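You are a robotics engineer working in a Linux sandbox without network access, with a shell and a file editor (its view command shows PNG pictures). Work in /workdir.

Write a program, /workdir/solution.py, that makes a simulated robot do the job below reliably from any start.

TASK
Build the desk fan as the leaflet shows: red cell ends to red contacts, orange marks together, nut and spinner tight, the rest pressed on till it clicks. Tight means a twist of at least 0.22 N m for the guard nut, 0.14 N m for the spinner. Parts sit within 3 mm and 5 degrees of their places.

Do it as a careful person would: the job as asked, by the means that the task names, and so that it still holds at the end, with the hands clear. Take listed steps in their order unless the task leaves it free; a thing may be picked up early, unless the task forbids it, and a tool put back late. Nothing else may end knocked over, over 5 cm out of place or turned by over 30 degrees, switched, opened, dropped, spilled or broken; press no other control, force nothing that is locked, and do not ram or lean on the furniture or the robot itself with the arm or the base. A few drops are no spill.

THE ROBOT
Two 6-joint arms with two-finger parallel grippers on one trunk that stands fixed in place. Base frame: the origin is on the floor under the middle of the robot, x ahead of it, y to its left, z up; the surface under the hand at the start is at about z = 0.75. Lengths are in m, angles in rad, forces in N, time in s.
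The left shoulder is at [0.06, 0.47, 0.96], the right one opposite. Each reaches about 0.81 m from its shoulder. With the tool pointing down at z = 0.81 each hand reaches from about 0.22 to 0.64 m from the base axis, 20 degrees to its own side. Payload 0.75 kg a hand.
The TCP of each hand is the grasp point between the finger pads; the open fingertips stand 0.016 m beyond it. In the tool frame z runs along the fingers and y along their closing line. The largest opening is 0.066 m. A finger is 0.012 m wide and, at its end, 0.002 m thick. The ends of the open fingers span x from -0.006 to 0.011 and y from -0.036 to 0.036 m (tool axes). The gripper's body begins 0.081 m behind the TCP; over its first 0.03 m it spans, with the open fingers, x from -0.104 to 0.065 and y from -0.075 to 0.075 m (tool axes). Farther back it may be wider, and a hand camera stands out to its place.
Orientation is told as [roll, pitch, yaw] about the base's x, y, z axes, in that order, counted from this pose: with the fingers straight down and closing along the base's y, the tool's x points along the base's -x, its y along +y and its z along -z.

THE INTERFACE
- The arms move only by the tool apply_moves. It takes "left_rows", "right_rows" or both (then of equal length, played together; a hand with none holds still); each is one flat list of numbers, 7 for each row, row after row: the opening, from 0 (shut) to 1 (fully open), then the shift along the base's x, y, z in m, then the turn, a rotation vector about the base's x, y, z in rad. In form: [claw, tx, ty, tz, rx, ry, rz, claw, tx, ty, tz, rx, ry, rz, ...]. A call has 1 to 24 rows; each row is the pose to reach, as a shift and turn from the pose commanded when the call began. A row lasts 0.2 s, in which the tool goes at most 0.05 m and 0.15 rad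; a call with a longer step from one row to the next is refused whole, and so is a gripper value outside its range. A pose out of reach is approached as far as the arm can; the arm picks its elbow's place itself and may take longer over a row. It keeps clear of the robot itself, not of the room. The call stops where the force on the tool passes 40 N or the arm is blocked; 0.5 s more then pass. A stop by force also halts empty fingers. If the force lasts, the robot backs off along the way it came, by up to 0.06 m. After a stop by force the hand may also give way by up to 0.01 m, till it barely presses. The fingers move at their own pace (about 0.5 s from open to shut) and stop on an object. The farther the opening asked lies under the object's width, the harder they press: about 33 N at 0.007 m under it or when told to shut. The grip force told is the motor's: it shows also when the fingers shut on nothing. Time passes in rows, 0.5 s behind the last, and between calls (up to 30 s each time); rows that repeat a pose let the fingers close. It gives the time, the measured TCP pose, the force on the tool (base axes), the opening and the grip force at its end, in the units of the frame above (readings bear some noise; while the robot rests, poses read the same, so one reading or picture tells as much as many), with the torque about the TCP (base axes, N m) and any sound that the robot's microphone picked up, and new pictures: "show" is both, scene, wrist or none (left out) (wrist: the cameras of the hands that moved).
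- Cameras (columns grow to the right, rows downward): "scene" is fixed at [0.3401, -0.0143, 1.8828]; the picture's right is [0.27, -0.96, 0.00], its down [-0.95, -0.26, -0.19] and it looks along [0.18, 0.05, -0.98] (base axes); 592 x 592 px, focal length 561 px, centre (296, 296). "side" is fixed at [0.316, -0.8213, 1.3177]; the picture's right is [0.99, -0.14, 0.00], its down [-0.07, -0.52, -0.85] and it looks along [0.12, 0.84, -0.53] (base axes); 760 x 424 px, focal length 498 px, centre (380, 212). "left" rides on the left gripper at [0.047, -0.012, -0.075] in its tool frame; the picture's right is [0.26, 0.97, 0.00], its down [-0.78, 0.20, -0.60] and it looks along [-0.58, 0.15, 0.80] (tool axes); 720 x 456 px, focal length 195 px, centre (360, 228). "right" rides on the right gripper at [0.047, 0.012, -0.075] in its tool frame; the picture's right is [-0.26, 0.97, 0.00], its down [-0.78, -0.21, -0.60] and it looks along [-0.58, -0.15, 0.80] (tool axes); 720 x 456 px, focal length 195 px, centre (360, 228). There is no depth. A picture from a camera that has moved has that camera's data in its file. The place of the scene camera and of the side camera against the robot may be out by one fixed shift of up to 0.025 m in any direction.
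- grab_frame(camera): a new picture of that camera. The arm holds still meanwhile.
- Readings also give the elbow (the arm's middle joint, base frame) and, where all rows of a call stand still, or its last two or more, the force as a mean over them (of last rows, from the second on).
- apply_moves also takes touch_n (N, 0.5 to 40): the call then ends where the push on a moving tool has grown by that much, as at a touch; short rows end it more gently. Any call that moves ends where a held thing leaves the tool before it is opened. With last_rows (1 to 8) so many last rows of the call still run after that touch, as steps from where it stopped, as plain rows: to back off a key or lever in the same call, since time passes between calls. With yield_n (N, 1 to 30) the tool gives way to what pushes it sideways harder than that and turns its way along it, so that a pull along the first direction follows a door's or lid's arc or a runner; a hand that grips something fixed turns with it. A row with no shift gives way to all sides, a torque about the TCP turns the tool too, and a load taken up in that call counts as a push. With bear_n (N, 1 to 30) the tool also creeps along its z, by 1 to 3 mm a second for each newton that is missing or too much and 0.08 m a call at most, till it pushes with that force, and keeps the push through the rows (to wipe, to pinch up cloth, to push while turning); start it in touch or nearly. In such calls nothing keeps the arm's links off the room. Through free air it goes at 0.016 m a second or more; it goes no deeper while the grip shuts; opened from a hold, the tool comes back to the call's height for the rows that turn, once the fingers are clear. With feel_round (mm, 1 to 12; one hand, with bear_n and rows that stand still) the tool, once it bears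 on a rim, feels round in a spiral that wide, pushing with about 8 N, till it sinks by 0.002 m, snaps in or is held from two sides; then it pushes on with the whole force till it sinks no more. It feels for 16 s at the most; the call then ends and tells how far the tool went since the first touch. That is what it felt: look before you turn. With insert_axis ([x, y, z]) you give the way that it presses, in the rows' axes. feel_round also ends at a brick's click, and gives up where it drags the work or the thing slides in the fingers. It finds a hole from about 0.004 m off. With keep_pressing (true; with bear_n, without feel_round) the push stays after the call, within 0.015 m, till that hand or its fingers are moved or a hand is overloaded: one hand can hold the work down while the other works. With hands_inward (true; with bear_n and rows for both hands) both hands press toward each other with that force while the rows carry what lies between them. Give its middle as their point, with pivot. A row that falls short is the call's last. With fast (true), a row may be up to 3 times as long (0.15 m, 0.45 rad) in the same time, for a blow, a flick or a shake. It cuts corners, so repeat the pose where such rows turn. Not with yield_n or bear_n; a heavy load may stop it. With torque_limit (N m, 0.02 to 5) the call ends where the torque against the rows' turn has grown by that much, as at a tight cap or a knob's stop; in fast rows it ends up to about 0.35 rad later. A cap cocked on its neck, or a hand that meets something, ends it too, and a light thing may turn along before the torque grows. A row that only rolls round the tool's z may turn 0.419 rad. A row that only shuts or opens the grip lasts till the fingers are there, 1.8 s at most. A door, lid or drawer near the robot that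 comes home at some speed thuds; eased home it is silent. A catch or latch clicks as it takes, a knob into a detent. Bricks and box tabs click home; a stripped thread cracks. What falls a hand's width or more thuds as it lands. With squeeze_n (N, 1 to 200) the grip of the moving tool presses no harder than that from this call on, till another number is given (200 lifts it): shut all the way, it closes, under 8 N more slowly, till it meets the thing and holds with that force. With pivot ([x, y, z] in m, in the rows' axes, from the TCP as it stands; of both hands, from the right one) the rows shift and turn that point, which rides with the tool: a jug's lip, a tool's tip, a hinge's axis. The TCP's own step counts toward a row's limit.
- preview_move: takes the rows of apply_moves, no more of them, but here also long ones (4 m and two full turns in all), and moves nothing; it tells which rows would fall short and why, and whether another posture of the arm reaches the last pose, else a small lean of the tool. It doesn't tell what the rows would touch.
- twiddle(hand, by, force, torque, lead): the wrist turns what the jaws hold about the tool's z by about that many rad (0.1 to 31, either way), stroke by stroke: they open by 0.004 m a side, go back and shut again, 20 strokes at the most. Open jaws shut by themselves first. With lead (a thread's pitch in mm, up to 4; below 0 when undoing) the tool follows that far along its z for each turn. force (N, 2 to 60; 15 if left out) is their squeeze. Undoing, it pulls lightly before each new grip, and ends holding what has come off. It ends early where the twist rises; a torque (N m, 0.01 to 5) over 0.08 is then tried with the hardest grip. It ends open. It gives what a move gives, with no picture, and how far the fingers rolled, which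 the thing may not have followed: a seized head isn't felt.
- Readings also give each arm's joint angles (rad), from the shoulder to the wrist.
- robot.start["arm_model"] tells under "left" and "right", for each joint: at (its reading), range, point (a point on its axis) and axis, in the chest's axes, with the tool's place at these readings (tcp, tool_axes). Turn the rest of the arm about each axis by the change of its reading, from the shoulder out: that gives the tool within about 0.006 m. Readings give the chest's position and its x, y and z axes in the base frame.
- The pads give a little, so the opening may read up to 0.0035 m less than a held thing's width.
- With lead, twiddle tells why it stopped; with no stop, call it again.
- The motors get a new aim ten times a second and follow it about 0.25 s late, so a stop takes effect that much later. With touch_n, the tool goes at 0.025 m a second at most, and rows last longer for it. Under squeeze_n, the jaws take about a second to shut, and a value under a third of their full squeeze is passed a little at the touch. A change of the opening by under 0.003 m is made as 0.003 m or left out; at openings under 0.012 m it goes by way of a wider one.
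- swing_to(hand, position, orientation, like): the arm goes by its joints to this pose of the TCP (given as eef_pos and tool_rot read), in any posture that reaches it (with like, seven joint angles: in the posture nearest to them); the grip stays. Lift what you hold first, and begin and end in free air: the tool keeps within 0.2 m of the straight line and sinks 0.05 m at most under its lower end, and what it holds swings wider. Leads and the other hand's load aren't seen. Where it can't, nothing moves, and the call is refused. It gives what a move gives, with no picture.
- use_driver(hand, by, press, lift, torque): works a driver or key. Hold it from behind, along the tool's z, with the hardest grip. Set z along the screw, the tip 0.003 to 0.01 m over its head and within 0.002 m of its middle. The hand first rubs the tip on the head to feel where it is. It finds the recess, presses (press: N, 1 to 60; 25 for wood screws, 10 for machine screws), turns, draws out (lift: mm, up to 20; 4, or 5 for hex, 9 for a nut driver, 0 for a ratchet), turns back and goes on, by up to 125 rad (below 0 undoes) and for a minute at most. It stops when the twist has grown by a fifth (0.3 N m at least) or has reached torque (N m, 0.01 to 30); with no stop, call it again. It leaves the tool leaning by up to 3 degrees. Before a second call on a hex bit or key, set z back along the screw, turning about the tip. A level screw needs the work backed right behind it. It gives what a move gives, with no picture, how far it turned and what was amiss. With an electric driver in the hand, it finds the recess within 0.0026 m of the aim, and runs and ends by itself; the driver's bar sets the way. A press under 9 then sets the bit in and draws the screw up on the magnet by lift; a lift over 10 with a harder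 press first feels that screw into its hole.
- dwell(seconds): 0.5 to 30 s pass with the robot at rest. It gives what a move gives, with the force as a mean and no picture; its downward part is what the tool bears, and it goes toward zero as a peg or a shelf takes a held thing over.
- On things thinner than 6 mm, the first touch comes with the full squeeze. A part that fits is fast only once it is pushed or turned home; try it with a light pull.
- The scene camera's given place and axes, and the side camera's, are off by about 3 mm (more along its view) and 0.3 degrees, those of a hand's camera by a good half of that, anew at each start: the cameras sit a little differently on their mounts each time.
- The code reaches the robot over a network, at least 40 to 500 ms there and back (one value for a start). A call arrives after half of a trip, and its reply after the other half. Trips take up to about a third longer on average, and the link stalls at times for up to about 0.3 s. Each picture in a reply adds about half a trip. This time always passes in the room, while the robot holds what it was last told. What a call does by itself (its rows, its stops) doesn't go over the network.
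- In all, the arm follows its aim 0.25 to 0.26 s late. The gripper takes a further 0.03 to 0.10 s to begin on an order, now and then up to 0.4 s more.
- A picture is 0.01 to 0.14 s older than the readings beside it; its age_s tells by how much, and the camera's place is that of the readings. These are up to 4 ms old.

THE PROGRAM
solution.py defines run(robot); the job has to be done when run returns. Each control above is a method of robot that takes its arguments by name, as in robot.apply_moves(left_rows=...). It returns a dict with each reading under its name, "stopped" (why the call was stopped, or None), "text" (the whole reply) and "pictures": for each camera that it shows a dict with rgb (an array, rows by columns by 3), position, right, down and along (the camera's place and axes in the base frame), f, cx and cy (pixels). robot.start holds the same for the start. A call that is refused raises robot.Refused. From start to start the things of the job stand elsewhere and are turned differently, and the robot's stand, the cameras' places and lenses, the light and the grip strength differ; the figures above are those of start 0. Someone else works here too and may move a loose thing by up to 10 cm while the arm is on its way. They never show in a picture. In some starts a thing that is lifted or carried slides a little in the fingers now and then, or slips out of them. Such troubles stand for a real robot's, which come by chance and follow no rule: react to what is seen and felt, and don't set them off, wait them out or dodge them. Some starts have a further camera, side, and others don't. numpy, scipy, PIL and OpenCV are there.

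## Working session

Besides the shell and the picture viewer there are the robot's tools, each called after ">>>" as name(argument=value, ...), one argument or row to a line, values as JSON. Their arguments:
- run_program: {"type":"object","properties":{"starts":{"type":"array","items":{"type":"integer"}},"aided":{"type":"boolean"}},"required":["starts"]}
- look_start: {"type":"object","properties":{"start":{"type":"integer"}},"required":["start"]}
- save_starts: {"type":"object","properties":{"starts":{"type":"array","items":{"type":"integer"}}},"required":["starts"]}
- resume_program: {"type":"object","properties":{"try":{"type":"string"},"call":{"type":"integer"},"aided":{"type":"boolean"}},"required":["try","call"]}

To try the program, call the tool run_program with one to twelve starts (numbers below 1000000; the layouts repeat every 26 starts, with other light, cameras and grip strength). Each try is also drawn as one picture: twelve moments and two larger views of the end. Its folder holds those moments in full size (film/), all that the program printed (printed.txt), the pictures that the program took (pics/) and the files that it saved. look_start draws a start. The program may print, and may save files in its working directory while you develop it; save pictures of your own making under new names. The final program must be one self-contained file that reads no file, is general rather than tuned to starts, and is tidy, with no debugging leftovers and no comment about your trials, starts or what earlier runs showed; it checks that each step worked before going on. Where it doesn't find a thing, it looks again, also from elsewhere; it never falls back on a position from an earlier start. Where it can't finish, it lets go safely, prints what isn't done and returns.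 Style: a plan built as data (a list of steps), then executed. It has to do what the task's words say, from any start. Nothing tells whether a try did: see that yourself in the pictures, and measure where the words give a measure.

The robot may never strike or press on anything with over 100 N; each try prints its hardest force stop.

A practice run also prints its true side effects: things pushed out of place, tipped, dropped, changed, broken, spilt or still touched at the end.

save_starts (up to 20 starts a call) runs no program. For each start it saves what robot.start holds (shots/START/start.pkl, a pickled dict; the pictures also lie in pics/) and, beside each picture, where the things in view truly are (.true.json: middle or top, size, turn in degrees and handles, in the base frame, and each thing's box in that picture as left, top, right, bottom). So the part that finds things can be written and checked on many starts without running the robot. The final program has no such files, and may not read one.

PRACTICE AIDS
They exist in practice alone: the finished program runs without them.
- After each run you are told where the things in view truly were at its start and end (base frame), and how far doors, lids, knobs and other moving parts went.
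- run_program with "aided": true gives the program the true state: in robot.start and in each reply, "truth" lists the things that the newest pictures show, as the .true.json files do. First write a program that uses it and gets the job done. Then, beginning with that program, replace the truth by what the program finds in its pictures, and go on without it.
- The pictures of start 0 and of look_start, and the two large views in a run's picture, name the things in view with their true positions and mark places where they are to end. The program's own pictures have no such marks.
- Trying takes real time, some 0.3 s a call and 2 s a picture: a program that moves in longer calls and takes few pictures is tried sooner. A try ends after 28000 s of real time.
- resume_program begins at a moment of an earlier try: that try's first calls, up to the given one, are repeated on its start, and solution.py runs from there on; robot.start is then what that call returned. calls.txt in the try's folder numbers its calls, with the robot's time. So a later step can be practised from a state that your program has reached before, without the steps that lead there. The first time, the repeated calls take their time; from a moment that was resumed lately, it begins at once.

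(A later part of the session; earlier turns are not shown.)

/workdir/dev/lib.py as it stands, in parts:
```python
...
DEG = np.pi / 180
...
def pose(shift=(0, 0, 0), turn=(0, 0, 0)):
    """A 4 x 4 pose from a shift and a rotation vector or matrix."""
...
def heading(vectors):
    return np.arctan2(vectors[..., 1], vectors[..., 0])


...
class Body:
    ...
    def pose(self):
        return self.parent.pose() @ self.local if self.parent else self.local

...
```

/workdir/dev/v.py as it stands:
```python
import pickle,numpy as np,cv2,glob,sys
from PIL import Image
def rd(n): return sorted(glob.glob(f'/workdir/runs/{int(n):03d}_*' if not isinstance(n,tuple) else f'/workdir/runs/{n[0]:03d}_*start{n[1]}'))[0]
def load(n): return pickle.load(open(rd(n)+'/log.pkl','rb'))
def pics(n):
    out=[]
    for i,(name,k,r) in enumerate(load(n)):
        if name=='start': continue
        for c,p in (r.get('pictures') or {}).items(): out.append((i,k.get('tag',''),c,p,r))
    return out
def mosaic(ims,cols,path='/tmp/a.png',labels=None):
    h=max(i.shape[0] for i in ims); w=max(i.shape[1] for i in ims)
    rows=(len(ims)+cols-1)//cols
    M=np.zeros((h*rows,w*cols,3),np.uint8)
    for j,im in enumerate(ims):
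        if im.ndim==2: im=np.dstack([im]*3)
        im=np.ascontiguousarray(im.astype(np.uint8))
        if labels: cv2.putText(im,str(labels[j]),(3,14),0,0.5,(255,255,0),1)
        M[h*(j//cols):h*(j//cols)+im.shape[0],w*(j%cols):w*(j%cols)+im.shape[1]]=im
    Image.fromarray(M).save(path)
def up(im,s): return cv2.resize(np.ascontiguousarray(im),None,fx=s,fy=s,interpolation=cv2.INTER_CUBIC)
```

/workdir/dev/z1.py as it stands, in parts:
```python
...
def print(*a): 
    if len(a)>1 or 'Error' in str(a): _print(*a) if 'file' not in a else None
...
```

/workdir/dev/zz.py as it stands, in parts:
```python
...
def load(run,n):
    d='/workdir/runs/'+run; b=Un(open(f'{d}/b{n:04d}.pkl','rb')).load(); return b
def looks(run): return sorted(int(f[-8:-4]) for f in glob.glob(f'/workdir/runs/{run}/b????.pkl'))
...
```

```bash
cd /workdir && cat dev/z0.py; ls runs/051_start175
```

```text
# ======== dev harness
import pickle, time, os, glob, json, sys, traceback
np.set_printoptions(precision=1, suppress=True, linewidth=200)
TRUE_NAMES={'desk fan base':'base','base lid':'lid','speed wheel':'wheel','column':'column','motor pod':'pod','deep guard':'deep','guard nut':'nut','propeller':'propeller','spinner':'spinner','domed guard':'dome','hub cap':'cap','battery cell':'cell'}
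class Spy:
    def __init__(s, robot): s.robot=robot; s.start=robot.start; s.truth=robot.start.get('truth'); s.n=0; s.f=open('log.txt','w'); s.time=robot.start.get('time_s'); s.last=robot.start; s.np=0
    def __getattr__(s, name):
        if name.startswith('__'): raise AttributeError(name)
        f=getattr(s.robot,name)
        if name=='Refused': return f
        def g(**k):
            flush(); t=time.time()
            try: r=f(**k)
            except s.robot.Refused as e: tell('REFUSED',name,e); raise
            s.n+=1
            if r.get('truth'): s.truth=r['truth']
            if 'time_s' in r: s.time=r['time_s']
            hs=[h for h in('left','right') if h+'_rows' in k or k.get('hand')==h]
            a={x:(v if 'rows' not in x or x=='last_rows' else (len(v)//7,(np.array(v[-7:])*[66,1e3,1e3,1e3,57.3,57.3,57.3]).round(1).tolist())) for x,v in k.items() if x not in('like','orientation','position','hand')}
            std=('pictures','truth','text','time_s','chest','eef_pos','tool_rot','_force','torque','gripper_width','joint angles','elbow','joints allow','taken','mean force')
            line=f"{s.n} t={s.time} {name.replace('apply_moves','')} "+' '.join(f'{x[:1] if x.endswith("t_rows") else x}={v}' for x,v in a.items()).replace(', ',',')+' ->' 
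            if name!='preview_move':
                for h in hs: line+=f" p={(np.array(r[h+'_eef_pos'])*1e3).round(1).tolist()} F={r[h+'_force']} Mz={r[h+'_ft_torque'][2]} w={r[h+'_gripper_width']*1e3:.1f} g={r[h+'_finger_force']}"
            else: line+=r['text']
            line+=' '+str({x:(v.replace('the force on the tool changed by as much as was asked','TOUCH').replace('(the readings are from after the stop); the commanded pose is now the measured one','c=m') if isinstance(v,str) else v) for x,v in r.items() if v is not None and not any(q in x for q in std+('stopped in','stops so far'))} or '')+f" [{time.time()-t:.1f}s]"
            s.say(line); s.last=r
            if 'left the tool' in (r.get('stopped') or '') and STRICT: raise Trouble('slip')
            return r
        return g
    def say(s,*a): print(*a,file=s.f,flush=True)
SPY=None; STRICT=False
def say(*a): SPY.say('  #',*a)
def tell(*a): SPY.say('  @',SPY.n,*a)
def mmdeg(d): return np.asarray(d)*np.r_[[1e3]*3,[57.3]*3]
def overlay(bench,view,s=2):
    im=cv2.resize(np.clip(view.image,0,255).astype(np.uint8),None,fx=s,fy=s,interpolation=cv2.INTER_CUBIC); txt=[]
    for o in bench.outlines(view,bench.known()):
        if len(o.points)<3: continue
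        u=o.project()[0]; u=u[view.shows(u)]; ag,n=agreement([o])
        if n>=12: txt.append(f'{short(o.part.name)}:{ag*100:.0f}')
        for q in (u+.5)*s-.5: cv2.circle(im,tuple(np.round(q*8).astype(int)),5,(255,0,255),-1,cv2.LINE_AA,3)
    return (im[::-1,::-1] if view.camera.parent else im),txt
def short(n): return {'first cell':'cell1','second cell':'cell2','deep guard':'deep','domed guard':'dome','propeller':'prop'}.get(n,n.split()[-1])
class Pk(pickle.Pickler):
    def persistent_id(s,o):
        if isinstance(o,Spy): return 'robot'
        if o is PLAN: return 'PLAN'
        if o is getattr(SPY,'Refused',Pk): return 'Refused'
        if isinstance(o,Step): return [p.name for p in PLAN].index(o.name)
        if isinstance(o,(type,Shape)):
            for k,v in globals().items():
                if v is o and (isinstance(o,Shape) or o.__module__==Spy.__module__): return k
class Un(pickle.Unpickler):
    def persistent_load(s,k): return SPY if k=='robot' else getattr(SPY,'Refused',KeyError) if k=='Refused' else PLAN[k] if isinstance(k,int) else globals()[k]
PENDING=[]
def flush():
    while PENDING:
        bench,view,n=PENDING.pop(); im,txt=overlay(bench,view); cv2.imwrite(f'v{n:04d}.jpg',im[...,::-1],[1,85]); say('look',n,' '.join(txt))
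def wrap(cls,name,after=None,before=None):
    f=getattr(cls,name)
    def g(*a,**k):
        c=before(*a,**k) if before else None
        r=f(*a,**k)
        if after: after(r,c,*a,**k)
        return r
    setattr(cls,name,g)
def dump(bench):
    with open(f'b{SPY.n+1:04d}.pkl','wb') as f: Pk(f).dump(bench)
_vi=View.__init__
def vi(s,p,c):
    _vi(s,p,c)
    if BUILDER: PENDING.append((BUILDER[0].bench,s,SPY.n))
View.__init__=vi; BUILDER=[]
wrap(Bench,'look',lambda r,c,s,arm,*u,**k: say('  tool moved',mmdeg(difference(c,arm.tool.pose()))),lambda s,arm,*u,**k:(dump(s),arm.tool.pose())[1])
wrap(Bench,'overview',lambda r,c,s,*a,**k: (c!=s.missing() or c) and tell('overview missing',[short(p.name) for p in c][:4],'->',[short(p.name) for p in s.missing()]),lambda s,*a,**k:(dump(s),s.missing())[1])
def vs(p):
    t=true_pose(p) if SPY.truth else None
    return '' if t is None else (p.place()-t[:3,3])*1e3
def rel(p,q):
    a,b=vs(p),vs(q)
    return '' if isinstance(a,str) or isinstance(b,str) else a-b
def ttilt(p): return [(a.get('tilt',0),a['yaw']) for a in SPY.truth or [] if TRUE_NAMES.get(a['name'],'?') in p.name and length(p.middle()-a['centre'])<.03]
def after_refit(r,c,s,view,part,*a,**k):
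    d=mmdeg(difference(c,part.pose())); (tell if (r or 0)<.3 or abs(d).max()>4 else say)('refit',short(part.name),r and round(float(r),2),agreement(s.outlines(view,s.group(part)))[1],d,'vs truth',vs(part))
wrap(Bench,'refit',after_refit,lambda s,view,part,*a,**k:part.pose())
wrap(Bench,'adopt',lambda r,c,s,view,part,guess:(tell if part.strayed or view.camera.parent else say)('adopt',short(part.name),round(guess.score,2),part.place()*1e3,'tilt %.0f'%(part.tilt()/DEG),vs(part),ttilt(part)))
def pol(arm,T): v=polar(arm,T); return f"{v[1]*100:.0f}/{v[3]/DEG:.0f}/{v[4]/DEG:.0f}/{v[5]/DEG:.0f}".replace('-0','0')
wrap(Builder,'take',None,lambda s,p,c,*a,**k:tell('take',short(p.name),c.arm.hand[0],'' if c.last else 'RELAY','%.1f'%c.cost,pol(c.arm,p.pose()@c.hold),'>',pol(c.arm,c.goal@c.hold)))
def after_inspect(r,c,s,arm,step,*a):
    p=s.parts[step.name]; tell('inspect',short(p.name),np.array(s.misfit(step)),'err',rel(p,s.parts[step.onto]),arm.sounds)
wrap(Builder,'inspect',after_inspect)
wrap(Builder,'tamp',None,lambda s,step:tell('tamp'))
wrap(Builder,'tighten',lambda r,c,s,arm,*a:tell('tighten',r,arm.reply[arm.hand+'_ft_torque'][2]))
wrap(Builder,'lay_on',lambda r,c,s,step:tell('laid',np.array(s.misfit(step))))
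wrap(Builder,'look_at_fan',lambda r,c,s,arm:arm.load and SPY.truth and tell('hover err',rel(arm.load,s.base),ttilt(arm.load)))
wrap(Arm,'settle',lambda r,c,s,goal,**k:say('settled',mmdeg(difference(goal,s.tool.pose()))))
REC=[]
wrap(Arm,'moved_by',lambda r,c,s,reply,command:REC.append((SPY.n,s.hand,c,command.copy(),s.joints.angles.copy(),s.trim.copy(),s.load and s.load.name,reply[s.hand+'_force'])),lambda *a:[f.name for f in traceback.extract_stack() if f.name not in('g','<lambda>')][-4:])
_st=Arm.settle
def st(s,goal,**k): REC.append((SPY.n,s.hand,'goal',s.angles_for(goal))); _st(s,goal,**k)
Arm.settle=st
wrap(Builder,'carry_out',None,lambda s,step:checkpoint(s,step.name))
_ti=Trouble.__init__
def ti(s,*a): _ti(s,*a); tell('TROUBLE',*a)
Trouble.__init__=ti
_bi=Builder.__init__
def bi(s,robot,plan):
    state,tag=restore()
    if state is None: _bi(s,robot,plan)
    else:
        vars(s).update(vars(state)); k=[p.name for p in PLAN].index(tag); co=Builder.carry_out; Bench.survey=lambda s:None; done=PLAN[:k]
        Builder.carry_out=lambda s,step: (done.remove(step) or True) if step in done else co(s,step)
    BUILDER.append(s)
Builder.__init__=bi
STOP_AT=None
def true_poses(tl):
    out=[]
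    for a in tl:
        n=TRUE_NAMES.get(a['name'])
        if not n or 'centre' not in a: continue
        T=pose((*a['centre'][:2],a['foot_top_z'][0]),UP*a.get('yaw',0)*DEG)
        if n=='cell': T[2,3]=a['centre'][2]; T=T@about_y(np.pi/2)
        if n in('base','lid'): T=T@pose((0,1.5*MM,0))
        out.append((n,T))
    return out
def true_pose(p):
    c=[T for n,T in true_poses(SPY.truth) if n in p.name]
    return min(c,key=lambda T:length(T[:3,3]-p.place())) if c else None
def checkpoint(state,tag):
    if 'time_s' not in SPY.last: SPY.dwell(seconds=0.5)
    key='%.2f_%s_%s'%(SPY.time,SPY.last['left_eef_pos'][0],SPY.last['right_eef_pos'][0])
    with open(f'ck_{key}.pkl','wb') as f: Pk(f).dump((state,tag,SPY.n))
    tell('==',tag,'t=%.0f'%SPY.time)
    if tag==STOP_AT: raise SystemError('stop')
def restore():
    r=SPY.start
    if not r.get('time_s'): return None,None
    c=[f for f in glob.glob('/workdir/runs/*/ck_*.pkl') if abs(float(f.split('ck_')[1].split('_')[0])-r['time_s'])<20]
    def d(f):
        t,a,b=map(float,f.split('ck_')[1][:-4].split('_')); return abs(t-r['time_s'])*1e-3+abs(a-r['left_eef_pos'][0])+abs(b-r['right_eef_pos'][0]),-os.path.getmtime(f)
    f=min(c,key=d); state,tag,SPY.n=Un(open(f,'rb')).load(); print('restored',f,tag,d(f)[0]); return state,tag
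_run=run
def run(robot):
    global SPY
    SPY=Spy(robot); t=time.time(),time.process_time()
    try: _run(SPY)
    except Exception: SPY.say(traceback.format_exc()); print(traceback.format_exc()[-150:])
    pickle.dump(REC,open('rec.pkl','wb')); flush(); print('calls',SPY.n,'sim',SPY.time,'wall %.0f cpu %.0f'%(time.time()-t[0],time.process_time()-t[1]))
b0003.pkl
b0005.pkl
b0007.pkl
b0009.pkl
b0011.pkl
b0013.pkl
b0017.pkl
b0020.pkl
b0022.pkl
b0024.pkl
b0026.pkl
b0027.pkl
b0028.pkl
b0030.pkl
b0038.pkl
b0040.pkl
b0049.pkl
b0050.pkl
b0053.pkl
b0062.pkl
b0064.pkl
b0073.pkl
b0075.pkl
b0080.pkl
b0088.pkl
b0090.pkl
b0099.pkl
b0104.pkl
b0106.pkl
b0109.pkl
b0117.pkl
b0120.pkl
b0126.pkl
b0133.pkl
b0135.pkl
b0138.pkl
b0146.pkl
b0149.pkl
b0151.pkl
b0160.pkl
b0167.pkl
b0169.pkl
b0172.pkl
b0180.pkl
b0182.pkl
b0188.pkl
b0195.pkl
b0197.pkl
b0202.pkl
b0210.pkl
b0212.pkl
b0217.pkl
b0224.pkl
b0226.pkl
b0228.pkl
b0248.pkl
b0251.pkl
b0253.pkl
b0261.pkl
b0263.pkl
b0265.pkl
b0271.pkl
b0279.pkl
b0281.pkl
b0286.pkl
b0294.pkl
b0297.pkl
b0299.pkl
b0305.pkl
b0310.pkl
b0312.pkl
b0316.pkl
b0324.pkl
b0326.pkl
b0331.pkl
b0337.pkl
b0341.pkl
b0350.pkl
b0359.pkl
b0368.pkl
b0377.pkl
b0386.pkl
b0395.pkl
b0404.pkl
b0420.pkl
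b0422.pkl
b0425.pkl
b0433.pkl
b0437.pkl
b0439.pkl
b0444.pkl
b0449.pkl
b0451.pkl
b0453.pkl
b0461.pkl
b0463.pkl
b0468.pkl
b0474.pkl
b0478.pkl
b0487.pkl
b0496.pkl
b0505.pkl
b0514.pkl
b0523.pkl
b0532.pkl
b0541.pkl
b0555.pkl
b0557.pkl
b0560.pkl
b0568.pkl
b0575.pkl
b0578.pkl
b0583.pkl
b0591.pkl
b0594.pkl
b0596.pkl
b0602.pkl
b0607.pkl
b0609.pkl
b0621.pkl
b0623.pkl
b0625.pkl
b0633.pkl
b0639.pkl
b0642.pkl
b0644.pkl
b0652.pkl
b0654.pkl
b0660.pkl
b0667.pkl
calls.txt
ck_0.00_0.3558_0.3466.pkl
ck_1054.60_0.2984_0.0695.pkl
ck_141.60_0.0703_0.3686.pkl
ck_194.10_0.3329_0.0708.pkl
ck_235.70_0.2782_0.0706.pkl
ck_285.50_0.3025_0.0705.pkl
ck_325.70_0.3416_0.0705.pkl
ck_370.90_0.0674_0.3056.pkl
ck_463.80_0.0673_0.3051.pkl
ck_514.70_0.3382_0.0704.pkl
ck_706.20_0.0688_0.3018.pkl
ck_756.30_0.0688_0.3014.pkl
ck_933.80_0.0688_0.3003.pkl
film
film.png
log.txt
pics
printed.txt
rec.pkl
solution.py
v0003.jpg
v0005.jpg
v0007.jpg
v0009.jpg
v0011.jpg
v0013.jpg
v0017.jpg
v0020.jpg
v0022.jpg
v0024.jpg
v0026.jpg
v0027.jpg
v0028.jpg
v0030.jpg
v0038.jpg
v0040.jpg
v0049.jpg
v0050.jpg
v0053.jpg
v0062.jpg
v0064.jpg
v0073.jpg
v0075.jpg
v0080.jpg
v0088.jpg
v0090.jpg
v0099.jpg
v0104.jpg
v0106.jpg
v0109.jpg
v0117.jpg
v0120.jpg
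v0126.jpg
v0133.jpg
v0135.jpg
v0138.jpg
v0146.jpg
v0149.jpg
v0151.jpg
v0160.jpg
v0167.jpg
v0169.jpg
v0172.jpg
v0180.jpg
v0182.jpg
v0188.jpg
v0195.jpg
v0197.jpg
v0202.jpg
v0210.jpg
v0212.jpg
v0217.jpg
v0224.jpg
v0226.jpg
v0228.jpg
v0248.jpg
v0251.jpg
v0253.jpg
v0261.jpg
v0263.jpg
v0265.jpg
v0271.jpg
v0279.jpg
v0281.jpg
v0286.jpg
v0294.jpg
v0297.jpg
v0299.jpg
v0305.jpg
v0310.jpg
v0312.jpg
v0316.jpg
v0324.jpg
v0326.jpg
v0331.jpg
v0337.jpg
v0341.jpg
v0350.jpg
v0359.jpg
v0368.jpg
v0377.jpg
v0386.jpg
v0395.jpg
v0404.jpg
v0420.jpg
v0422.jpg
v0425.jpg
v0433.jpg
v0437.jpg
v0439.jpg
v0444.jpg
v0449.jpg
v0451.jpg
v0453.jpg
v0461.jpg
v0463.jpg
v0468.jpg
v0474.jpg
v0478.jpg
v0487.jpg
v0496.jpg
v0505.jpg
v0514.jpg
v0523.jpg
v0532.jpg
v0541.jpg
v0555.jpg
v0557.jpg
v0560.jpg
v0568.jpg
v0575.jpg
v0578.jpg
v0583.jpg
v0591.jpg
v0594.jpg
v0596.jpg
v0602.jpg
v0607.jpg
v0609.jpg
v0621.jpg
v0623.jpg
v0625.jpg
v0633.jpg
v0639.jpg
v0642.jpg
v0644.jpg
v0652.jpg
v0654.jpg
v0660.jpg
v0667.jpg
```

```bash
cd /workdir && ls runs/051_start175/pics | head -8; ls runs/051_start175/pics | wc -l; cat dev/zz.py; ls runs/051_start175/film
```

```text
000_left.json
000_left.png
000_right.json
000_right.png
000_scene.json
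000_scene.png
000_side.json
000_side.png
268
# helpers to look at saved benches
import sys,glob,json; sys.path[:0]=['/workdir','/workdir/dev']
import solution; from solution import *
from v import mosaic
from PIL import Image
def load(run,n):
    d='/workdir/runs/'+run; b=Un(open(f'{d}/b{n:04d}.pkl','rb')).load(); return b
def looks(run): return sorted(int(f[-8:-4]) for f in glob.glob(f'/workdir/runs/{run}/b????.pkl'))
def picture(run,n):
    fs=sorted((f for f in glob.glob(f'/workdir/runs/{run}/pics/*.png') if '/000_' not in f),key=lambda f:int(f.split('/')[-1].split('_')[0])); L=[int(l.split()[0]) for l in open(f'/workdir/runs/{run}/log.txt') if ' grab_frame ' in l]
    f=fs[len(fs)-len(L)+L.index(n)]; p=json.load(open(f[:-3]+'json')); p['rgb']=np.array(Image.open(f).convert('RGB')); return f.split('_')[-1][:-4],p
class Quiet:
    truth=None; n=0
    def say(s,*a): pass
solution.SPY=Quiet(); solution.dump=lambda b:None
class Replay:
    Refused=KeyError
    def __init__(s,cam,p): s.r={'pictures':{cam:p}}
    def grab_frame(s,camera): return s.r
def scene(run,n):
    "bench before look n, wired to that picture; returns bench, arm"
    b=load(run,n); cam,p=picture(run,n); b.robot=Replay(cam,p)
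    for a in b.arms: a.robot=b.robot
    return b,{'left':b.arms[0],'right':b.arms[1]}.get(cam)
def calls(run,pattern):
    return [int(m[1]) for l in open(f'/workdir/runs/{run}/log.txt') for m in [re.match(r'\s*@ (\d+) (.*)',l)] if m and re.search(pattern,m[2])]
def crop(view,b,part,half=32,s=7,parts=None):
    c=np.round(view.project(part.middle())).astype(int); im=np.pad(view.image,((99,99),(99,99),(0,0)))[c[1]-half+99:c[1]+half+99,c[0]-half+99:c[0]+half+99]
    im=cv2.resize(np.clip(im,0,255).astype(np.uint8),None,fx=s,fy=s,interpolation=cv2.INTER_CUBIC)
    for o in b.outlines(view,[part] if parts is None else parts):
        if len(o.points)<3: continue
        u=o.project()[0]
        for q in (u[view.shows(u)]-c+half+.5)*s-.5: cv2.circle(im,tuple(np.round(q*8).astype(int)),10,(255,0,255),-1,cv2.LINE_AA,3)
    return im
00_0s.png
01_48s.png
02_84s.png
03_150s.png
04_229s.png
05_326s.png
06_453s.png
07_544s.png
08_673s.png
09_842s.png
10_974s.png
11_1138s.png
```

```bash
cd /workdir && cat src/b_shapes.py | sed -n 1,228p
```

```text
# ---------------------------------------------------------------- shapes of the parts

@dataclass(frozen=True)
class Grip:
    """Where the fingertips go on a part, in mm.

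    width: between them; low: their height on the part if they come from its top;
    high: the same if they come from its foot; aside: how far off its axis, for a rim.
    """
    width: float
    low: float
    high: float = 0.0
    aside: float = 0.0

    def holds(self, tilts, depth=5):
        """Poses of the tool in the part's frame, all round it, at these tilts (degrees) from its axis."""
        frames, rolls = [], spins(180 if max(tilts) > 90 else 360)
        for tilt in tilts:
            height = np.interp(tilt, [0, 50, 130, 180], [self.low, self.low + 3.5, self.high - 3.5, self.high])
            for aside in {self.aside, -self.aside}:
                tips = np.array([depth * np.sin(tilt * DEG), aside, height]) * MM
                frames.extend(pose(tips, (0, np.pi - tilt * DEG, 0)) @ rolls @ inverse(FINGERTIPS))
        return (spins(10)[:, None] @ np.array(frames)).reshape(-1, 4, 4)


class Shape:
    """A part as a solid of revolution about z. Measures are given in mm.

    profile: corners (r, z) of its section; rings: circles (r, z) that show as
    edges; walls: cylinders (r, from z, to z) whose outlines show; lines: further
    edges, as polylines; lumps: balls (x, y, z, r) that stand out of the section;
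    paint: its main colour; marks: places (x, y, z, colour) that tell it from others;
    sign: points on a patch of the first mark's colour that tells which way round it is;
    period: after how many degrees of turning it looks the same again.
    """

    MARGIN = 60

    def __init__(self, profile, rings, grip, walls=(), lines=(), lumps=(), paint="pale", marks=(), sign=(), period=1):
        self.paint, self.marks, self.period, self.grip = paint, marks, period, grip
        self.sign = np.reshape(sign, (-1, 3)) * MM
        self.profile = np.array(profile, float) * MM
        self.rings = np.reshape(rings, (-1, 2)) * MM
        self.walls = np.reshape(walls, (-1, 3)) * MM
        self.bars = np.reshape([pair for line in lines for pair in zip(line, line[1:])], (-1, 2, 3)) * MM
        self.lumps = np.reshape(lumps, (-1, 4)) * MM
        self.radius, self.top = self.profile.max(0)
        self.foot = self.profile[:, 1].min()
        self.small = self.radius < 30 * MM
        self.extent = length(self.profile).max()
        corners = np.round((self.profile - [0, self.foot]) / MM).astype(np.int32) + [0, self.MARGIN]
        air = np.ones(tuple(corners.max(0)[::-1] + self.MARGIN), np.uint8)
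        cv2.fillPoly(air, [corners], 0)
        self.gaps = cv2.distanceTransform(air, cv2.DIST_L2, 5) * MM
        self.cloud = np.vstack([circle(r, z, 8 + int(r / (3 * MM))) for r, z in self.profile])
        z, r = np.nonzero(air == 0)
        random = np.random.default_rng(0)
        some, angle = random.choice(len(r), 150, p=r / r.sum()), random.uniform(0, 2 * np.pi, 150)
        r, z = r[some] * MM, (z[some] - self.MARGIN) * MM + self.foot
        self.filling = np.c_[r * np.cos(angle), r * np.sin(angle), z]
        self.middle = z.mean()

    def resting(self, x, y, tilt=0.0, direction=0.0):
        """The part's pose on the table, with its middle over (x, y) and its axis tilted toward the direction."""
        height = np.max(self.profile @ [np.sin(tilt), -np.cos(tilt)]) + self.middle * np.cos(tilt)
        return pose((x, y, TABLE + height), direction * UP) @ about_y(tilt) @ along_z(-self.middle)

    def gap(self, points):
        """How far points are from the part, up to MARGIN."""
        row = np.clip((points[..., 2] - self.foot) / MM + self.MARGIN + 0.5, 0, self.gaps.shape[0] - 1)
        column = np.minimum(np.hypot(points[..., 0], points[..., 1]) / MM + 0.5, self.gaps.shape[1] - 1)
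        gap = self.gaps[row.astype(int), column.astype(int)]
        for lump in self.lumps:
            gap = np.minimum(gap, length(points - lump[:3]) - lump[3])
        return gap

    def hides(self, points, eye):
        """Which of the points lie behind the part as seen from the eye."""
        distance = length(eye - points)[:, None]
        ray = (eye - points) / distance
        (r0, z0), (r1, z1) = self.profile.T, np.roll(self.profile, -1, 0).T
        rise = np.where(abs(z1 - z0) < 1e-6, 1e-6, z1 - z0)
        slope = (r1 - r0) / rise
        radius, growth = r0 + slope * (points[:, 2:] - z0), slope * ray[:, 2:]
        a = (ray[:, :2] ** 2).sum(1, keepdims=True) - growth ** 2
        b = (points[:, :2] * ray[:, :2]).sum(1, keepdims=True) - radius * growth
        c = (points[:, :2] ** 2).sum(1, keepdims=True) - radius ** 2
        square = b * b - a * c
        hidden = np.zeros(len(points), bool)
        for sign in (-1, 1):
            way = (sign * np.sqrt(np.maximum(square, 0)) - b) / (a + 1e-18)
            share = (points[:, 2:] + way * ray[:, 2:] - z0) / rise
            hidden |= ((square > 0) & (way > 0.4 * MM) & (way < distance) & (share >= 0) & (share <= 1)).any(1)
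        return hidden

    def edges(self, eye, pitch):
        """Points about `pitch` apart on the edges that the eye sees, and the edges' directions."""
        points, directions = [], []
        for r, z in self.rings:
            points.append(circle(r, z, int(np.clip(2 * np.pi * r / pitch, 12, 120))))
            directions.append(np.cross(UP, points[-1]))
        aside = length(eye[:2])
        for r, low, high in self.walls:
            if aside < 1.1 * r:
                continue
            count = int(max(1, (high - low) / pitch * aside / length(eye - low * UP)))
            heights = low + (high - low) * (np.arange(count) + 0.5) / count
            for angle in heading(eye) + np.array([-1, 1]) * np.arccos(r / aside):
                points.append(np.outer(heights, UP) + [r * np.cos(angle), r * np.sin(angle), 0])
                directions.append(np.tile(UP, (count, 1)))
        for start, end in self.bars:
            count = int(max(1, length(end - start) / pitch))
            points.append(start + np.outer((np.arange(count) + 0.5) / count, end - start))
            directions.append(np.tile(end - start, (count, 1)))
        points, directions = np.vstack(points), np.vstack(directions)
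        seen = ~self.hides(points, eye)
        return points[seen], directions[seen]


def rectangle(x0, x1, y0, y1, z):
    return [(x0, y0, z), (x1, y0, z), (x1, y1, z), (x0, y1, z), (x0, y0, z)]


def hoop(radius, z, x, y):
    return circle(radius, z, 16, x, y)[[*range(16), 0]]


BLADE = np.array([(20.7, -7.3, 4.1), (36.1, -13.8, 3.2), (47.8, -16.4, 2.6), (56, -13.8, 2.9), (62.7, -6.1, 4),
                  (65.9, 9.3, 6.6), (60.9, 26.9, 10.1), (52.4, 35.4, 12.8), (46, 34.5, 14.1), (34.8, 18.8, 13.7),
                  (26, 11.1, 13)])

BASE = Shape(
    [(0, 0), (68, 0), (70, 2), (70, 26), (68, 26), (67, 25), (67, 5), (16, 5), (16, 24), (13, 24), (12, 23),
     (12, 5), (0, 5)],
    rings=[(70, 26), (67, 25), (67, 5), (16, 5), (16, 24), (12, 23), (70, 2)],
    walls=[(70, 2, 26), (16, 5, 24)],
    lines=[rectangle(23.5, 58.5, -17.3, 17.3, 7), hoop(11, 17, -42, 0)],
    lumps=[(x, y, 16, 6) for x in (-35, 35) for y in (-43, 43)],
    paint="blue", marks=[(-35, -38, 20, "red"), (-35, 38, 20, "red"), (0, -71.5, 25, "red"), (-42, 0, 17, "pale"),
                         (50, -10, 7, "green"), (32, 10, 7, "green")],
    period=360, grip=Grip(3, 9, 16, 68.5))
CELL = Shape(
    [(0, -32.5), (9, -32.5), (9, 32.5), (0, 32.5)],
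    rings=[(9, -32.5), (9, -23.6), (9, 32.5)], walls=[(9, -32.5, 32.5)],
    paint="lime", marks=[(-7, 0, -28, "red"), (-7, 0, 28, "lime")], sign=circle(9.1, -28, 24),
    grip=Grip(18, -3.5, 3.5))
LID = Shape(
    [(14, 0), (66, 0), (66, 6), (70, 6), (70, 10), (21, 10), (21, 26), (15.5, 26), (14, 24.4)],
    rings=[(70, 10), (70, 6), (14, 24.4), (21, 26), (21, 10)],
    lines=[[(-7, -69, 10.5), (-7, -60, 10.5), (7, -60, 10.5), (7, -69, 10.5)]],
    lumps=[(46, 0, 16, 4)],
    marks=[(-3, -66, 10.5, "orange"), (3, -66, 10.5, "orange")], sign=circle(3, 10.5, 8, 0, -64.5),
    period=360, grip=Grip(42, 13, 20))
WHEEL = Shape(
    [(0, 0), (10.7, 0), (10.7, 16), (10.2, 18), (0, 18)],
    rings=[(10.7, 0), (10.2, 18), (3.5, 0)], walls=[(10.7, 0, 16)],
    paint="blue", grip=Grip(21.6, 4, 14))
COLUMN = Shape(
    [(0, 0), (10.5, 0), (12, 1.8), (12, 21), (14.2, 21), (14.2, 73), (13, 74), (9, 74), (9, 84.6), (7.5, 86), (0, 86)],
    rings=[(14.2, 73), (9, 84.6), (12, 1.8), (9, 74), (14.2, 21), (14.2, 60), (14.2, 56.4)],
    walls=[(12, 2, 20), (14.2, 21, 73), (9, 74, 84)],
    paint="blue", marks=[(0, 0, 83, "pale")], grip=Grip(28.4, 47, 45))
POD = Shape(
    [(0, 0), (22, 0), (27, 8), (27, 44), (12, 44), (12, 61), (10, 63.5), (4, 63.5), (4, 99), (2, 101), (0, 101)],
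    rings=[(9.5, 0), (22, 0), (27, 44), (12, 44), (27, 8), (12, 61), (4, 99)],
    walls=[(27, 8, 44), (12, 44, 61), (4, 64, 99)],
    paint="blue", marks=[(x, y, 58, "pale") for x in (-5, 5) for y in (-5, 5)], grip=Grip(54, 22, 30))
GUARD = Shape(
    [(12.2, 0), (58, 0), (75, 22), (75, 44), (73, 44), (72, 43), (72, 22), (57, 3), (12.2, 3)],
    rings=[(75, 44), (72, 43), (72, 22), (75, 22), (12.2, 3), (28, 3)], walls=[(75, 22, 44)],
    marks=[(0, 0, 2, "green")], grip=Grip(3, 26, 33, 73.5))
NUT = Shape(
    [(12.2, 0), (19.5, 0), (19.5, 16), (12.2, 16)],
    rings=[(12.2, 0), (19.5, 0), (19.5, 16), (12.2, 16)], walls=[(19.5, 0, 16)],
    grip=Grip(39, 4, 12))
PROPELLER = Shape(
    [(4, 0), (66, 1), (66, 2), (18, 2), (18, 23), (4, 23)],
    rings=[(18, 23), (4, 23)],
    lines=[moved(about_z(72 * DEG * k), BLADE) for k in range(5)],
    paint="any", period=72, grip=Grip(36, 14.5, 21))
SPINNER = Shape(
    [(0, 0), (13.7, 0), (13.7, 12.6), (12, 16), (0, 16)],
    rings=[(13.7, 0), (13.7, 12.6), (12, 16), (4.3, 0)], walls=[(13.7, 0, 12.6)],
    grip=Grip(27.4, 3.5, 11.5))
DOME = Shape(
    [(69, 0), (70, 0), (71.5, 2), (71.5, 6.5), (75, 6.5), (75, 14.2), (69, 14.2), (22, 30), (22, 42), (13, 42),
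     (12, 41), (12, 34.5), (0, 34.5), (0, 28), (22, 28), (69, 12)],
    rings=[(75, 6.5), (75, 14.2), (69, 14.2), (22, 42), (12, 41), (12, 34.5), (71.5, 2), (22, 30)],
    walls=[(75, 6.5, 14.2)],
    marks=[(0, 0, 38, "pale")], grip=Grip(44, 32.5, 39))
CAP = Shape(
    [(0, 0), (10.5, 0), (12, 1.5), (12, 7.5), (17, 7.5), (17, 15.3), (14, 18), (0, 18)],
    rings=[(12, 1.5), (17, 7.5), (17, 15.3), (14, 18)], walls=[(17, 7.5, 15.3)],
    paint="blue", grip=Grip(34, 8.5, 14.5))

FINGERTIPS = pose((2 * MM, 0, 16 * MM))

# One finger in the tool frame, with y counted from the face of its pad: the edges that
# locate a hand's camera, and the convex pieces that cover the finger in its pictures.
FINGER_EDGES = np.array([[(5.61, 0.14, 16.4), (-1.14, -0.01, 16.0)], [(-2.46, 0.23, 14.63), (-24.12, 6.17, -46.61)],
                         [(7.87, 2.6, 16.17), (15.84, 18.16, -21.94)], [(10.61, 6.26, -43.9), (17.89, 7.17, -51.58)],
                         [(13.3, 7.81, -55.52), (4.39, 7.48, -55.66)]]) * MM
FINGER_PIECES = [np.array(piece) * MM for piece in (
    [(7, 0, 17), (7.5, 2.6, 17), (-2.7, 0, 17), (-2.7, 2.6, 17), (-29.5, 7.5, -52), (17, 20, -27), (18.3, 8, -58)],
    [(15, 19, -20), (18.8, 6.5, -39), (25, 8, -50), (24, 30, -42), (27, 32, -52), (18.3, 9, -60), (22, 32, -62)],
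    [(-29.5, 7.5, -52), (18.3, 8, -58), (20, 32, -62), (18, 12, -78), (-30, 12, -80), (18, 34, -78)])]
RAIL = np.array([(x, y, z) for x in (-40, 22) for y in (-80, 80) for z in (-74, -84)]) * MM


def box_points(xs, ys, zs, pitch):
    """Points on the faces of a box whose ranges are given in mm."""
    grid = np.stack(np.meshgrid(*(np.linspace(a, b, 2 + int((b - a) / pitch)) for a, b in (xs, ys, zs))), -1)
    grid = grid.reshape(-1, 3)
    return grid[((grid == grid.min(0)) | (grid == grid.max(0))).any(1)] * MM


FINGER_CLOUD = np.array([(x, y, 16 - back) for back in (0, 5, 10, 17, 25, 35, 45, 57, 70, 85)
                         for x in (-3 - 0.36 * back, 2 - 0.08 * back, 7.5 + 0.22 * back)
                         for y in (0.09 * back, 2.5 + 0.41 * back)]) * MM
HAND_BOXES = [((-60, 35), (-78, 78), (-125, -73)), ((-130, 68), (-40, 40), (-125, -73))]
HAND_CORNERS = np.vstack([box_points(*box, np.inf) for box in HAND_BOXES])
WRIST_CLOUD = box_points((-45, 45), (-45, 45), (-240, -150), 30)
HAND_CLOUD = np.vstack([*(box_points(*box, 15) for box in HAND_BOXES), WRIST_CLOUD])


def gripper_cloud(opening):
    finger = FINGER_CLOUD + [0, opening / 2, 0]
    return np.vstack([finger, finger * [1, -1, 1], HAND_CLOUD])
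```

```bash
cd /workdir && dev/S 051_start175 | tr '|' '\n' | sed -n 70,100p; dev/R 051_start175 404 421; dev/R 051_start175 541 556
```

```text
570 TROUBLE the domed guard slipped in the right hand
575 adopt dome 1.01 [559.2 -25.5 750.] tilt 0 [-0.8 -9.5 0.] [(0, -6)]
575 overview missing ['dome'] -> []
578 adopt dome 0.89 [559.1 -25.5 750.] tilt 0 [-0.9 -9.5 0.] [(0, -6)]
578 take dome l 3.4 70/40/-3/-4 > 55/40/-3/-4
594 hover err [0.5 -0.4 0.1] [(0, -25)]
596 hover err [-0.4 0. 0.8] [(1, -25)]
602 laid [0.7 0.9 0.4]
607 inspect dome [0.5 1. 1.1] err [0.3 -0.4 -0.5] []
607 tamp
609 inspect dome [0. 0.7 0.1] err [0.1 0. -0.8] []
621 inspect dome [0. -0.4 0.1] err [0.1 0.1 -0.9] ['snap']
622 == hub cap t=1055
623 take cap l 4.5 56/8/-1/-4 > 56/8/-1/-5
634 DROP hub cap [456.7 79.2 985.7]
635 TROUBLE the hub cap slipped in the left hand
639 adopt cap 1.08 [456.6 80.6 768.] tilt 180 [0.6 -9.4 18.] [(0, 168)]
639 overview missing ['cap'] -> []
642 adopt cap 1.09 [454.9 80.4 750.] tilt 0 [-1.1 -9.6 0.] [(0, 168)]
642 take cap l 4.5 56/8/0/-2 > 56/8/0/-4
654 hover err [0.4 1.3 0.8] [(0, 151)]
660 laid [0.6 1.6 0.5]
667 inspect cap [0.1 0.1 0.1] err [0.1 0. 0.1] ['snap']
 # tool moved [0.4 0.8 0.1 -0. 0. 0. ]
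 # refit base 0.63 487 [-0.2 0.3 -0. 0. 0. 0.3] vs truth [-1. -9.1 0.7]
 # look 404 pod:63 deep:72 nut:45
405 swing_to -> p=[308.1,-20.9,917.3] F=[9.5,17.1,-0.3] Mz=0.03 w=53.1 g=0.1 
406 swing_to -> p=[305.4,-20,908.1] F=[1.7,2.2,4.7] Mz=-0.01 w=53.1 g=0.1 
407 swing_to -> p=[302.6,-19.5,898.9] F=[1.3,2.2,5.4] Mz=0.05 w=53.1 g=0.0 
 # settled [-0.1 -0.1 -0.2 -0.1 0.1 0.3]
408 r=(1,[0,0,0,0,0,0,0]) squeeze_n=15 -> p=[302.7,-19.5,897.7] F=[2,2.2,4.6] Mz=0.03 w=39.0 g=13.1 
409 swing_to -> p=[302.8,-19.5,897.7] F=[6,10.6,8.6] Mz=0.0 w=39.0 g=12.9 
410 r=(14,[0,1.2,2.5,0,1.5,-0.3,52.2]) torque_limit=0.12 -> p=[302.9,-19.6,897.5] F=[3.5,5.5,2.5] Mz=-0.16 w=38.4 g=10.5 {'stopped': 'stopped in row 3 (right hand): the torque grew by the amount asked
411 r=(1,[0,0,0,0,0,0,0]) squeeze_n=200 -> p=[302.9,-19.6,897.5] F=[2.9,5.6,2.3] Mz=-0.15 w=37.8 g=32.3 
412 swing_to -> p=[303,-19.6,897.5] F=[-2.8,-7.1,12.2] Mz=0.0 w=37.8 g=32.2 
413 r=(2,[0,0,0,0,-0.2,-0.1,-4]) -> p=[303,-19.6,897.5] F=[-1.1,-4.9,12.6] Mz=0.25 w=37.8 g=32.1 
414 r=(2,[0,0,0,-0,-0.2,-0.1,-4]) -> p=[303,-19.6,897.5] F=[-0.2,-3.6,13.1] Mz=0.41 w=37.8 g=32.5 
415 r=(2,[0,0,0,0,-0.2,-0.1,-4]) -> p=[302.9,-19.7,897.4] F=[-1.4,-3.2,12.8] Mz=0.52 w=37.8 g=31.6 
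 @ 415 tighten True 0.52
416 swing_to -> p=[302.3,-19.8,897.5] F=[1.8,1.2,1.2] Mz=0.29 w=37.8 g=32.5 
417 r=(1,[53,0,0,0,0,0,0]) -> p=[301.7,-20.4,897.7] F=[-4,-7.6,-0.3] Mz=0.0 w=52.8 g=0.0 
418 r=(4,[53,0.4,-0.4,53.1,1.2,-0.7,0.6]) -> p=[301.6,-21,935.4] F=[0.6,1.7,-6.9] Mz=-0.02 w=52.8 g=0.0 
419 r=(1,[66,0,0,0,0,0,0]) -> p=[301.5,-21,936] F=[2.1,4.1,-6.2] Mz=-0.03 w=66.0 g=0.0 
 # tool moved [1. 0.5 0.3 -0. 0. 0. ]
 # refit base 0.63 511 [-1.5 0.3 -0. -0. -0. 0.2] vs truth [-0.7 -9.1 0.7]
 # refit nut 0.51 127 [0.1 -0.1 0.2 -0. 0. 0. ] vs truth [-1. -8.6 1.2]
 # look 420 pod:47 deep:69 nut:51 cap:84
421 dwell seconds=0.5 -> 
 @ 421 == propeller
 # tool moved [0.2 0.4 0.2 -0. -0. 0. ]
 # refit base 0.71 685 [-0.3 0.1 -0. 0. 0. -0.2] vs truth [-0.9 -8.9 0.5]
 # look 541 deep:85 prop:75 spinner:29
542 swing_to -> p=[306.8,-27.5,961.8] F=[10.4,18.9,2.2] Mz=0.04 w=41.4 g=0.0 
543 swing_to -> p=[305.1,-26.8,950.6] F=[-0.1,-0.9,3.6] Mz=0.04 w=41.4 g=0.0 
544 swing_to -> p=[301.7,-24.4,942.3] F=[1.3,2.7,5.8] Mz=0.0 w=41.4 g=0.1 
 # settled [0.1 0.7 0.2 -0. -0.1 0.2]
545 r=(1,[0,0,0,0,0,0,0]) squeeze_n=15 -> p=[301.7,-25.3,939.6] F=[-1.8,-4.4,1.8] Mz=0.01 w=27.0 g=12.5 
546 swing_to -> p=[301.7,-25.3,939.6] F=[4.2,5.5,7.1] Mz=0.01 w=27.0 g=13.2 
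547 r=(14,[0,-0.6,3,-0,1.6,-0.5,52.5]) torque_limit=0.12 -> p=[301.1,-25.2,939.5] F=[-1.8,-2.1,-0.3] Mz=-0.24 w=25.5 g=15.0 {'stopped': 'stopped in row 3 (right hand): the torque grew by the amount as
548 r=(1,[0,0,0,0,0,0,0]) squeeze_n=200 -> p=[301.2,-25.2,939.5] F=[-2.5,-2.1,-0.6] Mz=-0.26 w=25.2 g=31.8 
549 swing_to -> p=[301.2,-25.2,939.4] F=[-2.1,-4.7,11.3] Mz=-0.03 w=25.2 g=31.9 
550 r=(2,[0,0,0,0,-0.2,-0.1,-4]) -> p=[301.2,-25.1,939.4] F=[-3.8,-8.6,11.6] Mz=0.43 w=25.2 g=31.9 
 @ 550 tighten True 0.43
551 swing_to -> p=[301.1,-25.1,939.5] F=[-3.2,-6.6,-0.8] Mz=0.39 w=25.2 g=31.9 
552 r=(1,[41.4,0,0,0,0,0,0]) -> p=[300.9,-25.1,939.5] F=[-0.5,-0.6,-0.1] Mz=-0.02 w=41.4 g=0.0 
553 r=(4,[41.4,0.2,-0.8,54.4,1.5,-0.9,1.8]) -> p=[300.4,-26.2,979.4] F=[0.6,2.1,-5.7] Mz=0.0 w=41.4 g=0.2 
554 r=(1,[66,0,0,0,0,0,0]) -> p=[300.4,-25.8,980.4] F=[1,1.9,-4.9] Mz=-0.01 w=66.0 g=0.0 
 # tool moved [0.6 0.5 -0.2 -0. -0.1 -0.1]
 # refit base 0.74 706 [-0.1 -0. -0.1 0. 0. 3.4] vs truth [-0.9 -8.9 0.4]
 # refit spinner 0.39 105 [0. -0. -0.2 -0. -0.1 -0. ] vs truth [-1.2 -9.2 0.2]
 # look 555 deep:88 prop:73 spinner:39 cap:84
556 dwell seconds=0.5 -> 
 @ 556 == domed guard
```

```bash
cd /workdir/dev && cat > t32.py <<'E'
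from zz import *
run=sys.argv[1]
for n in looks(run):
    b=load(run,n); B=b.parts['base']; L=b.parts['lid']
    if L.parent: print(n, round(heading(B.pose()[:3,0])/DEG,1), round(heading(L.pose()[:3,0])/DEG,1), end=' | ')
E
python t32.py 051_start175
```

```text
146 40.7 -16.3 | 149 40.7 40.6 | 151 40.2 40.4 | 160 40.2 40.1 | 167 40.2 40.7 | 169 36.4 35.8 | 172 36.4 35.8 | 180 36.4 35.8 | 182 36.4 35.8 | 188 36.4 35.8 | 195 36.4 35.8 | 197 36.4 35.8 | 202 36.4 35.8 | 210 36.4 35.8 | 212 36.4 35.8 | 217 36.4 35.8 | 224 36.4 35.8 | 226 36.5 35.9 | 228 36.5 35.9 | 248 36.5 35.9 | 251 36.5 35.9 | 253 36.5 35.9 | 261 36.5 35.9 | 263 36.5 35.9 | 265 36.5 35.9 | 271 36.4 35.8 | 279 36.4 35.8 | 281 36.4 35.8 | 286 36.4 35.8 | 294 36.4 35.8 | 297 36.4 35.8 | 299 36.4 35.8 | 305 36.4 35.8 | 310 36.4 35.8 | 312 36.4 35.8 | 316 36.4 35.8 | 324 36.4 35.8 | 326 36.4 35.8 | 331 36.4 35.8 | 337 36.4 35.8 | 341 36.5 35.9 | 350 36.4 35.9 | 359 36.5 35.9 | 368 36.5 35.9 | 377 36.6 36.0 | 386 36.6 36.0 | 395 36.6 36.0 | 404 36.5 35.9 | 420 36.8 36.2 | 422 37.1 36.5 | 425 37.1 36.5 | 433 37.1 36.5 | 437 37.1 36.5 | 439 37.1 36.5 | 444 37.1 36.5 | 449 37.1 36.5 | 451 34.7 34.1 | 453 34.7 34.1 | 461 34.7 34.1 | 463 34.7 34.1 | 468 34.9 34.3 | 474 34.9 34.3 | 478 34.8 34.3 | 487 34.8 34.2 | 496 33.8 33.2 | 505 32.8 32.2 | 514 31.9 31.3 | 523 28.4 27.8 | 532 28.2 27.6 | 541 28.1 27.5 | 555 27.9 27.3 | 557 31.3 30.7 | 560 31.3 30.7 | 568 31.3 30.7 | 575 31.3 30.7 | 578 31.3 30.7 | 583 31.3 30.7 | 591 31.3 30.7 | 594 31.3 30.7 | 596 31.3 30.7 | 602 31.3 30.7 | 607 31.3 30.7 | 609 31.3 30.7 | 621 31.3 30.7 | 623 31.4 30.8 | 625 31.4 30.8 | 633 31.4 30.8 | 639 31.4 30.8 | 642 31.4 30.8 | 644 21.1 20.5 | 652 20.8 20.2 | 654 20.8 20.3 | 660 20.8 20.3 | 667 20.8 20.3 | 
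```

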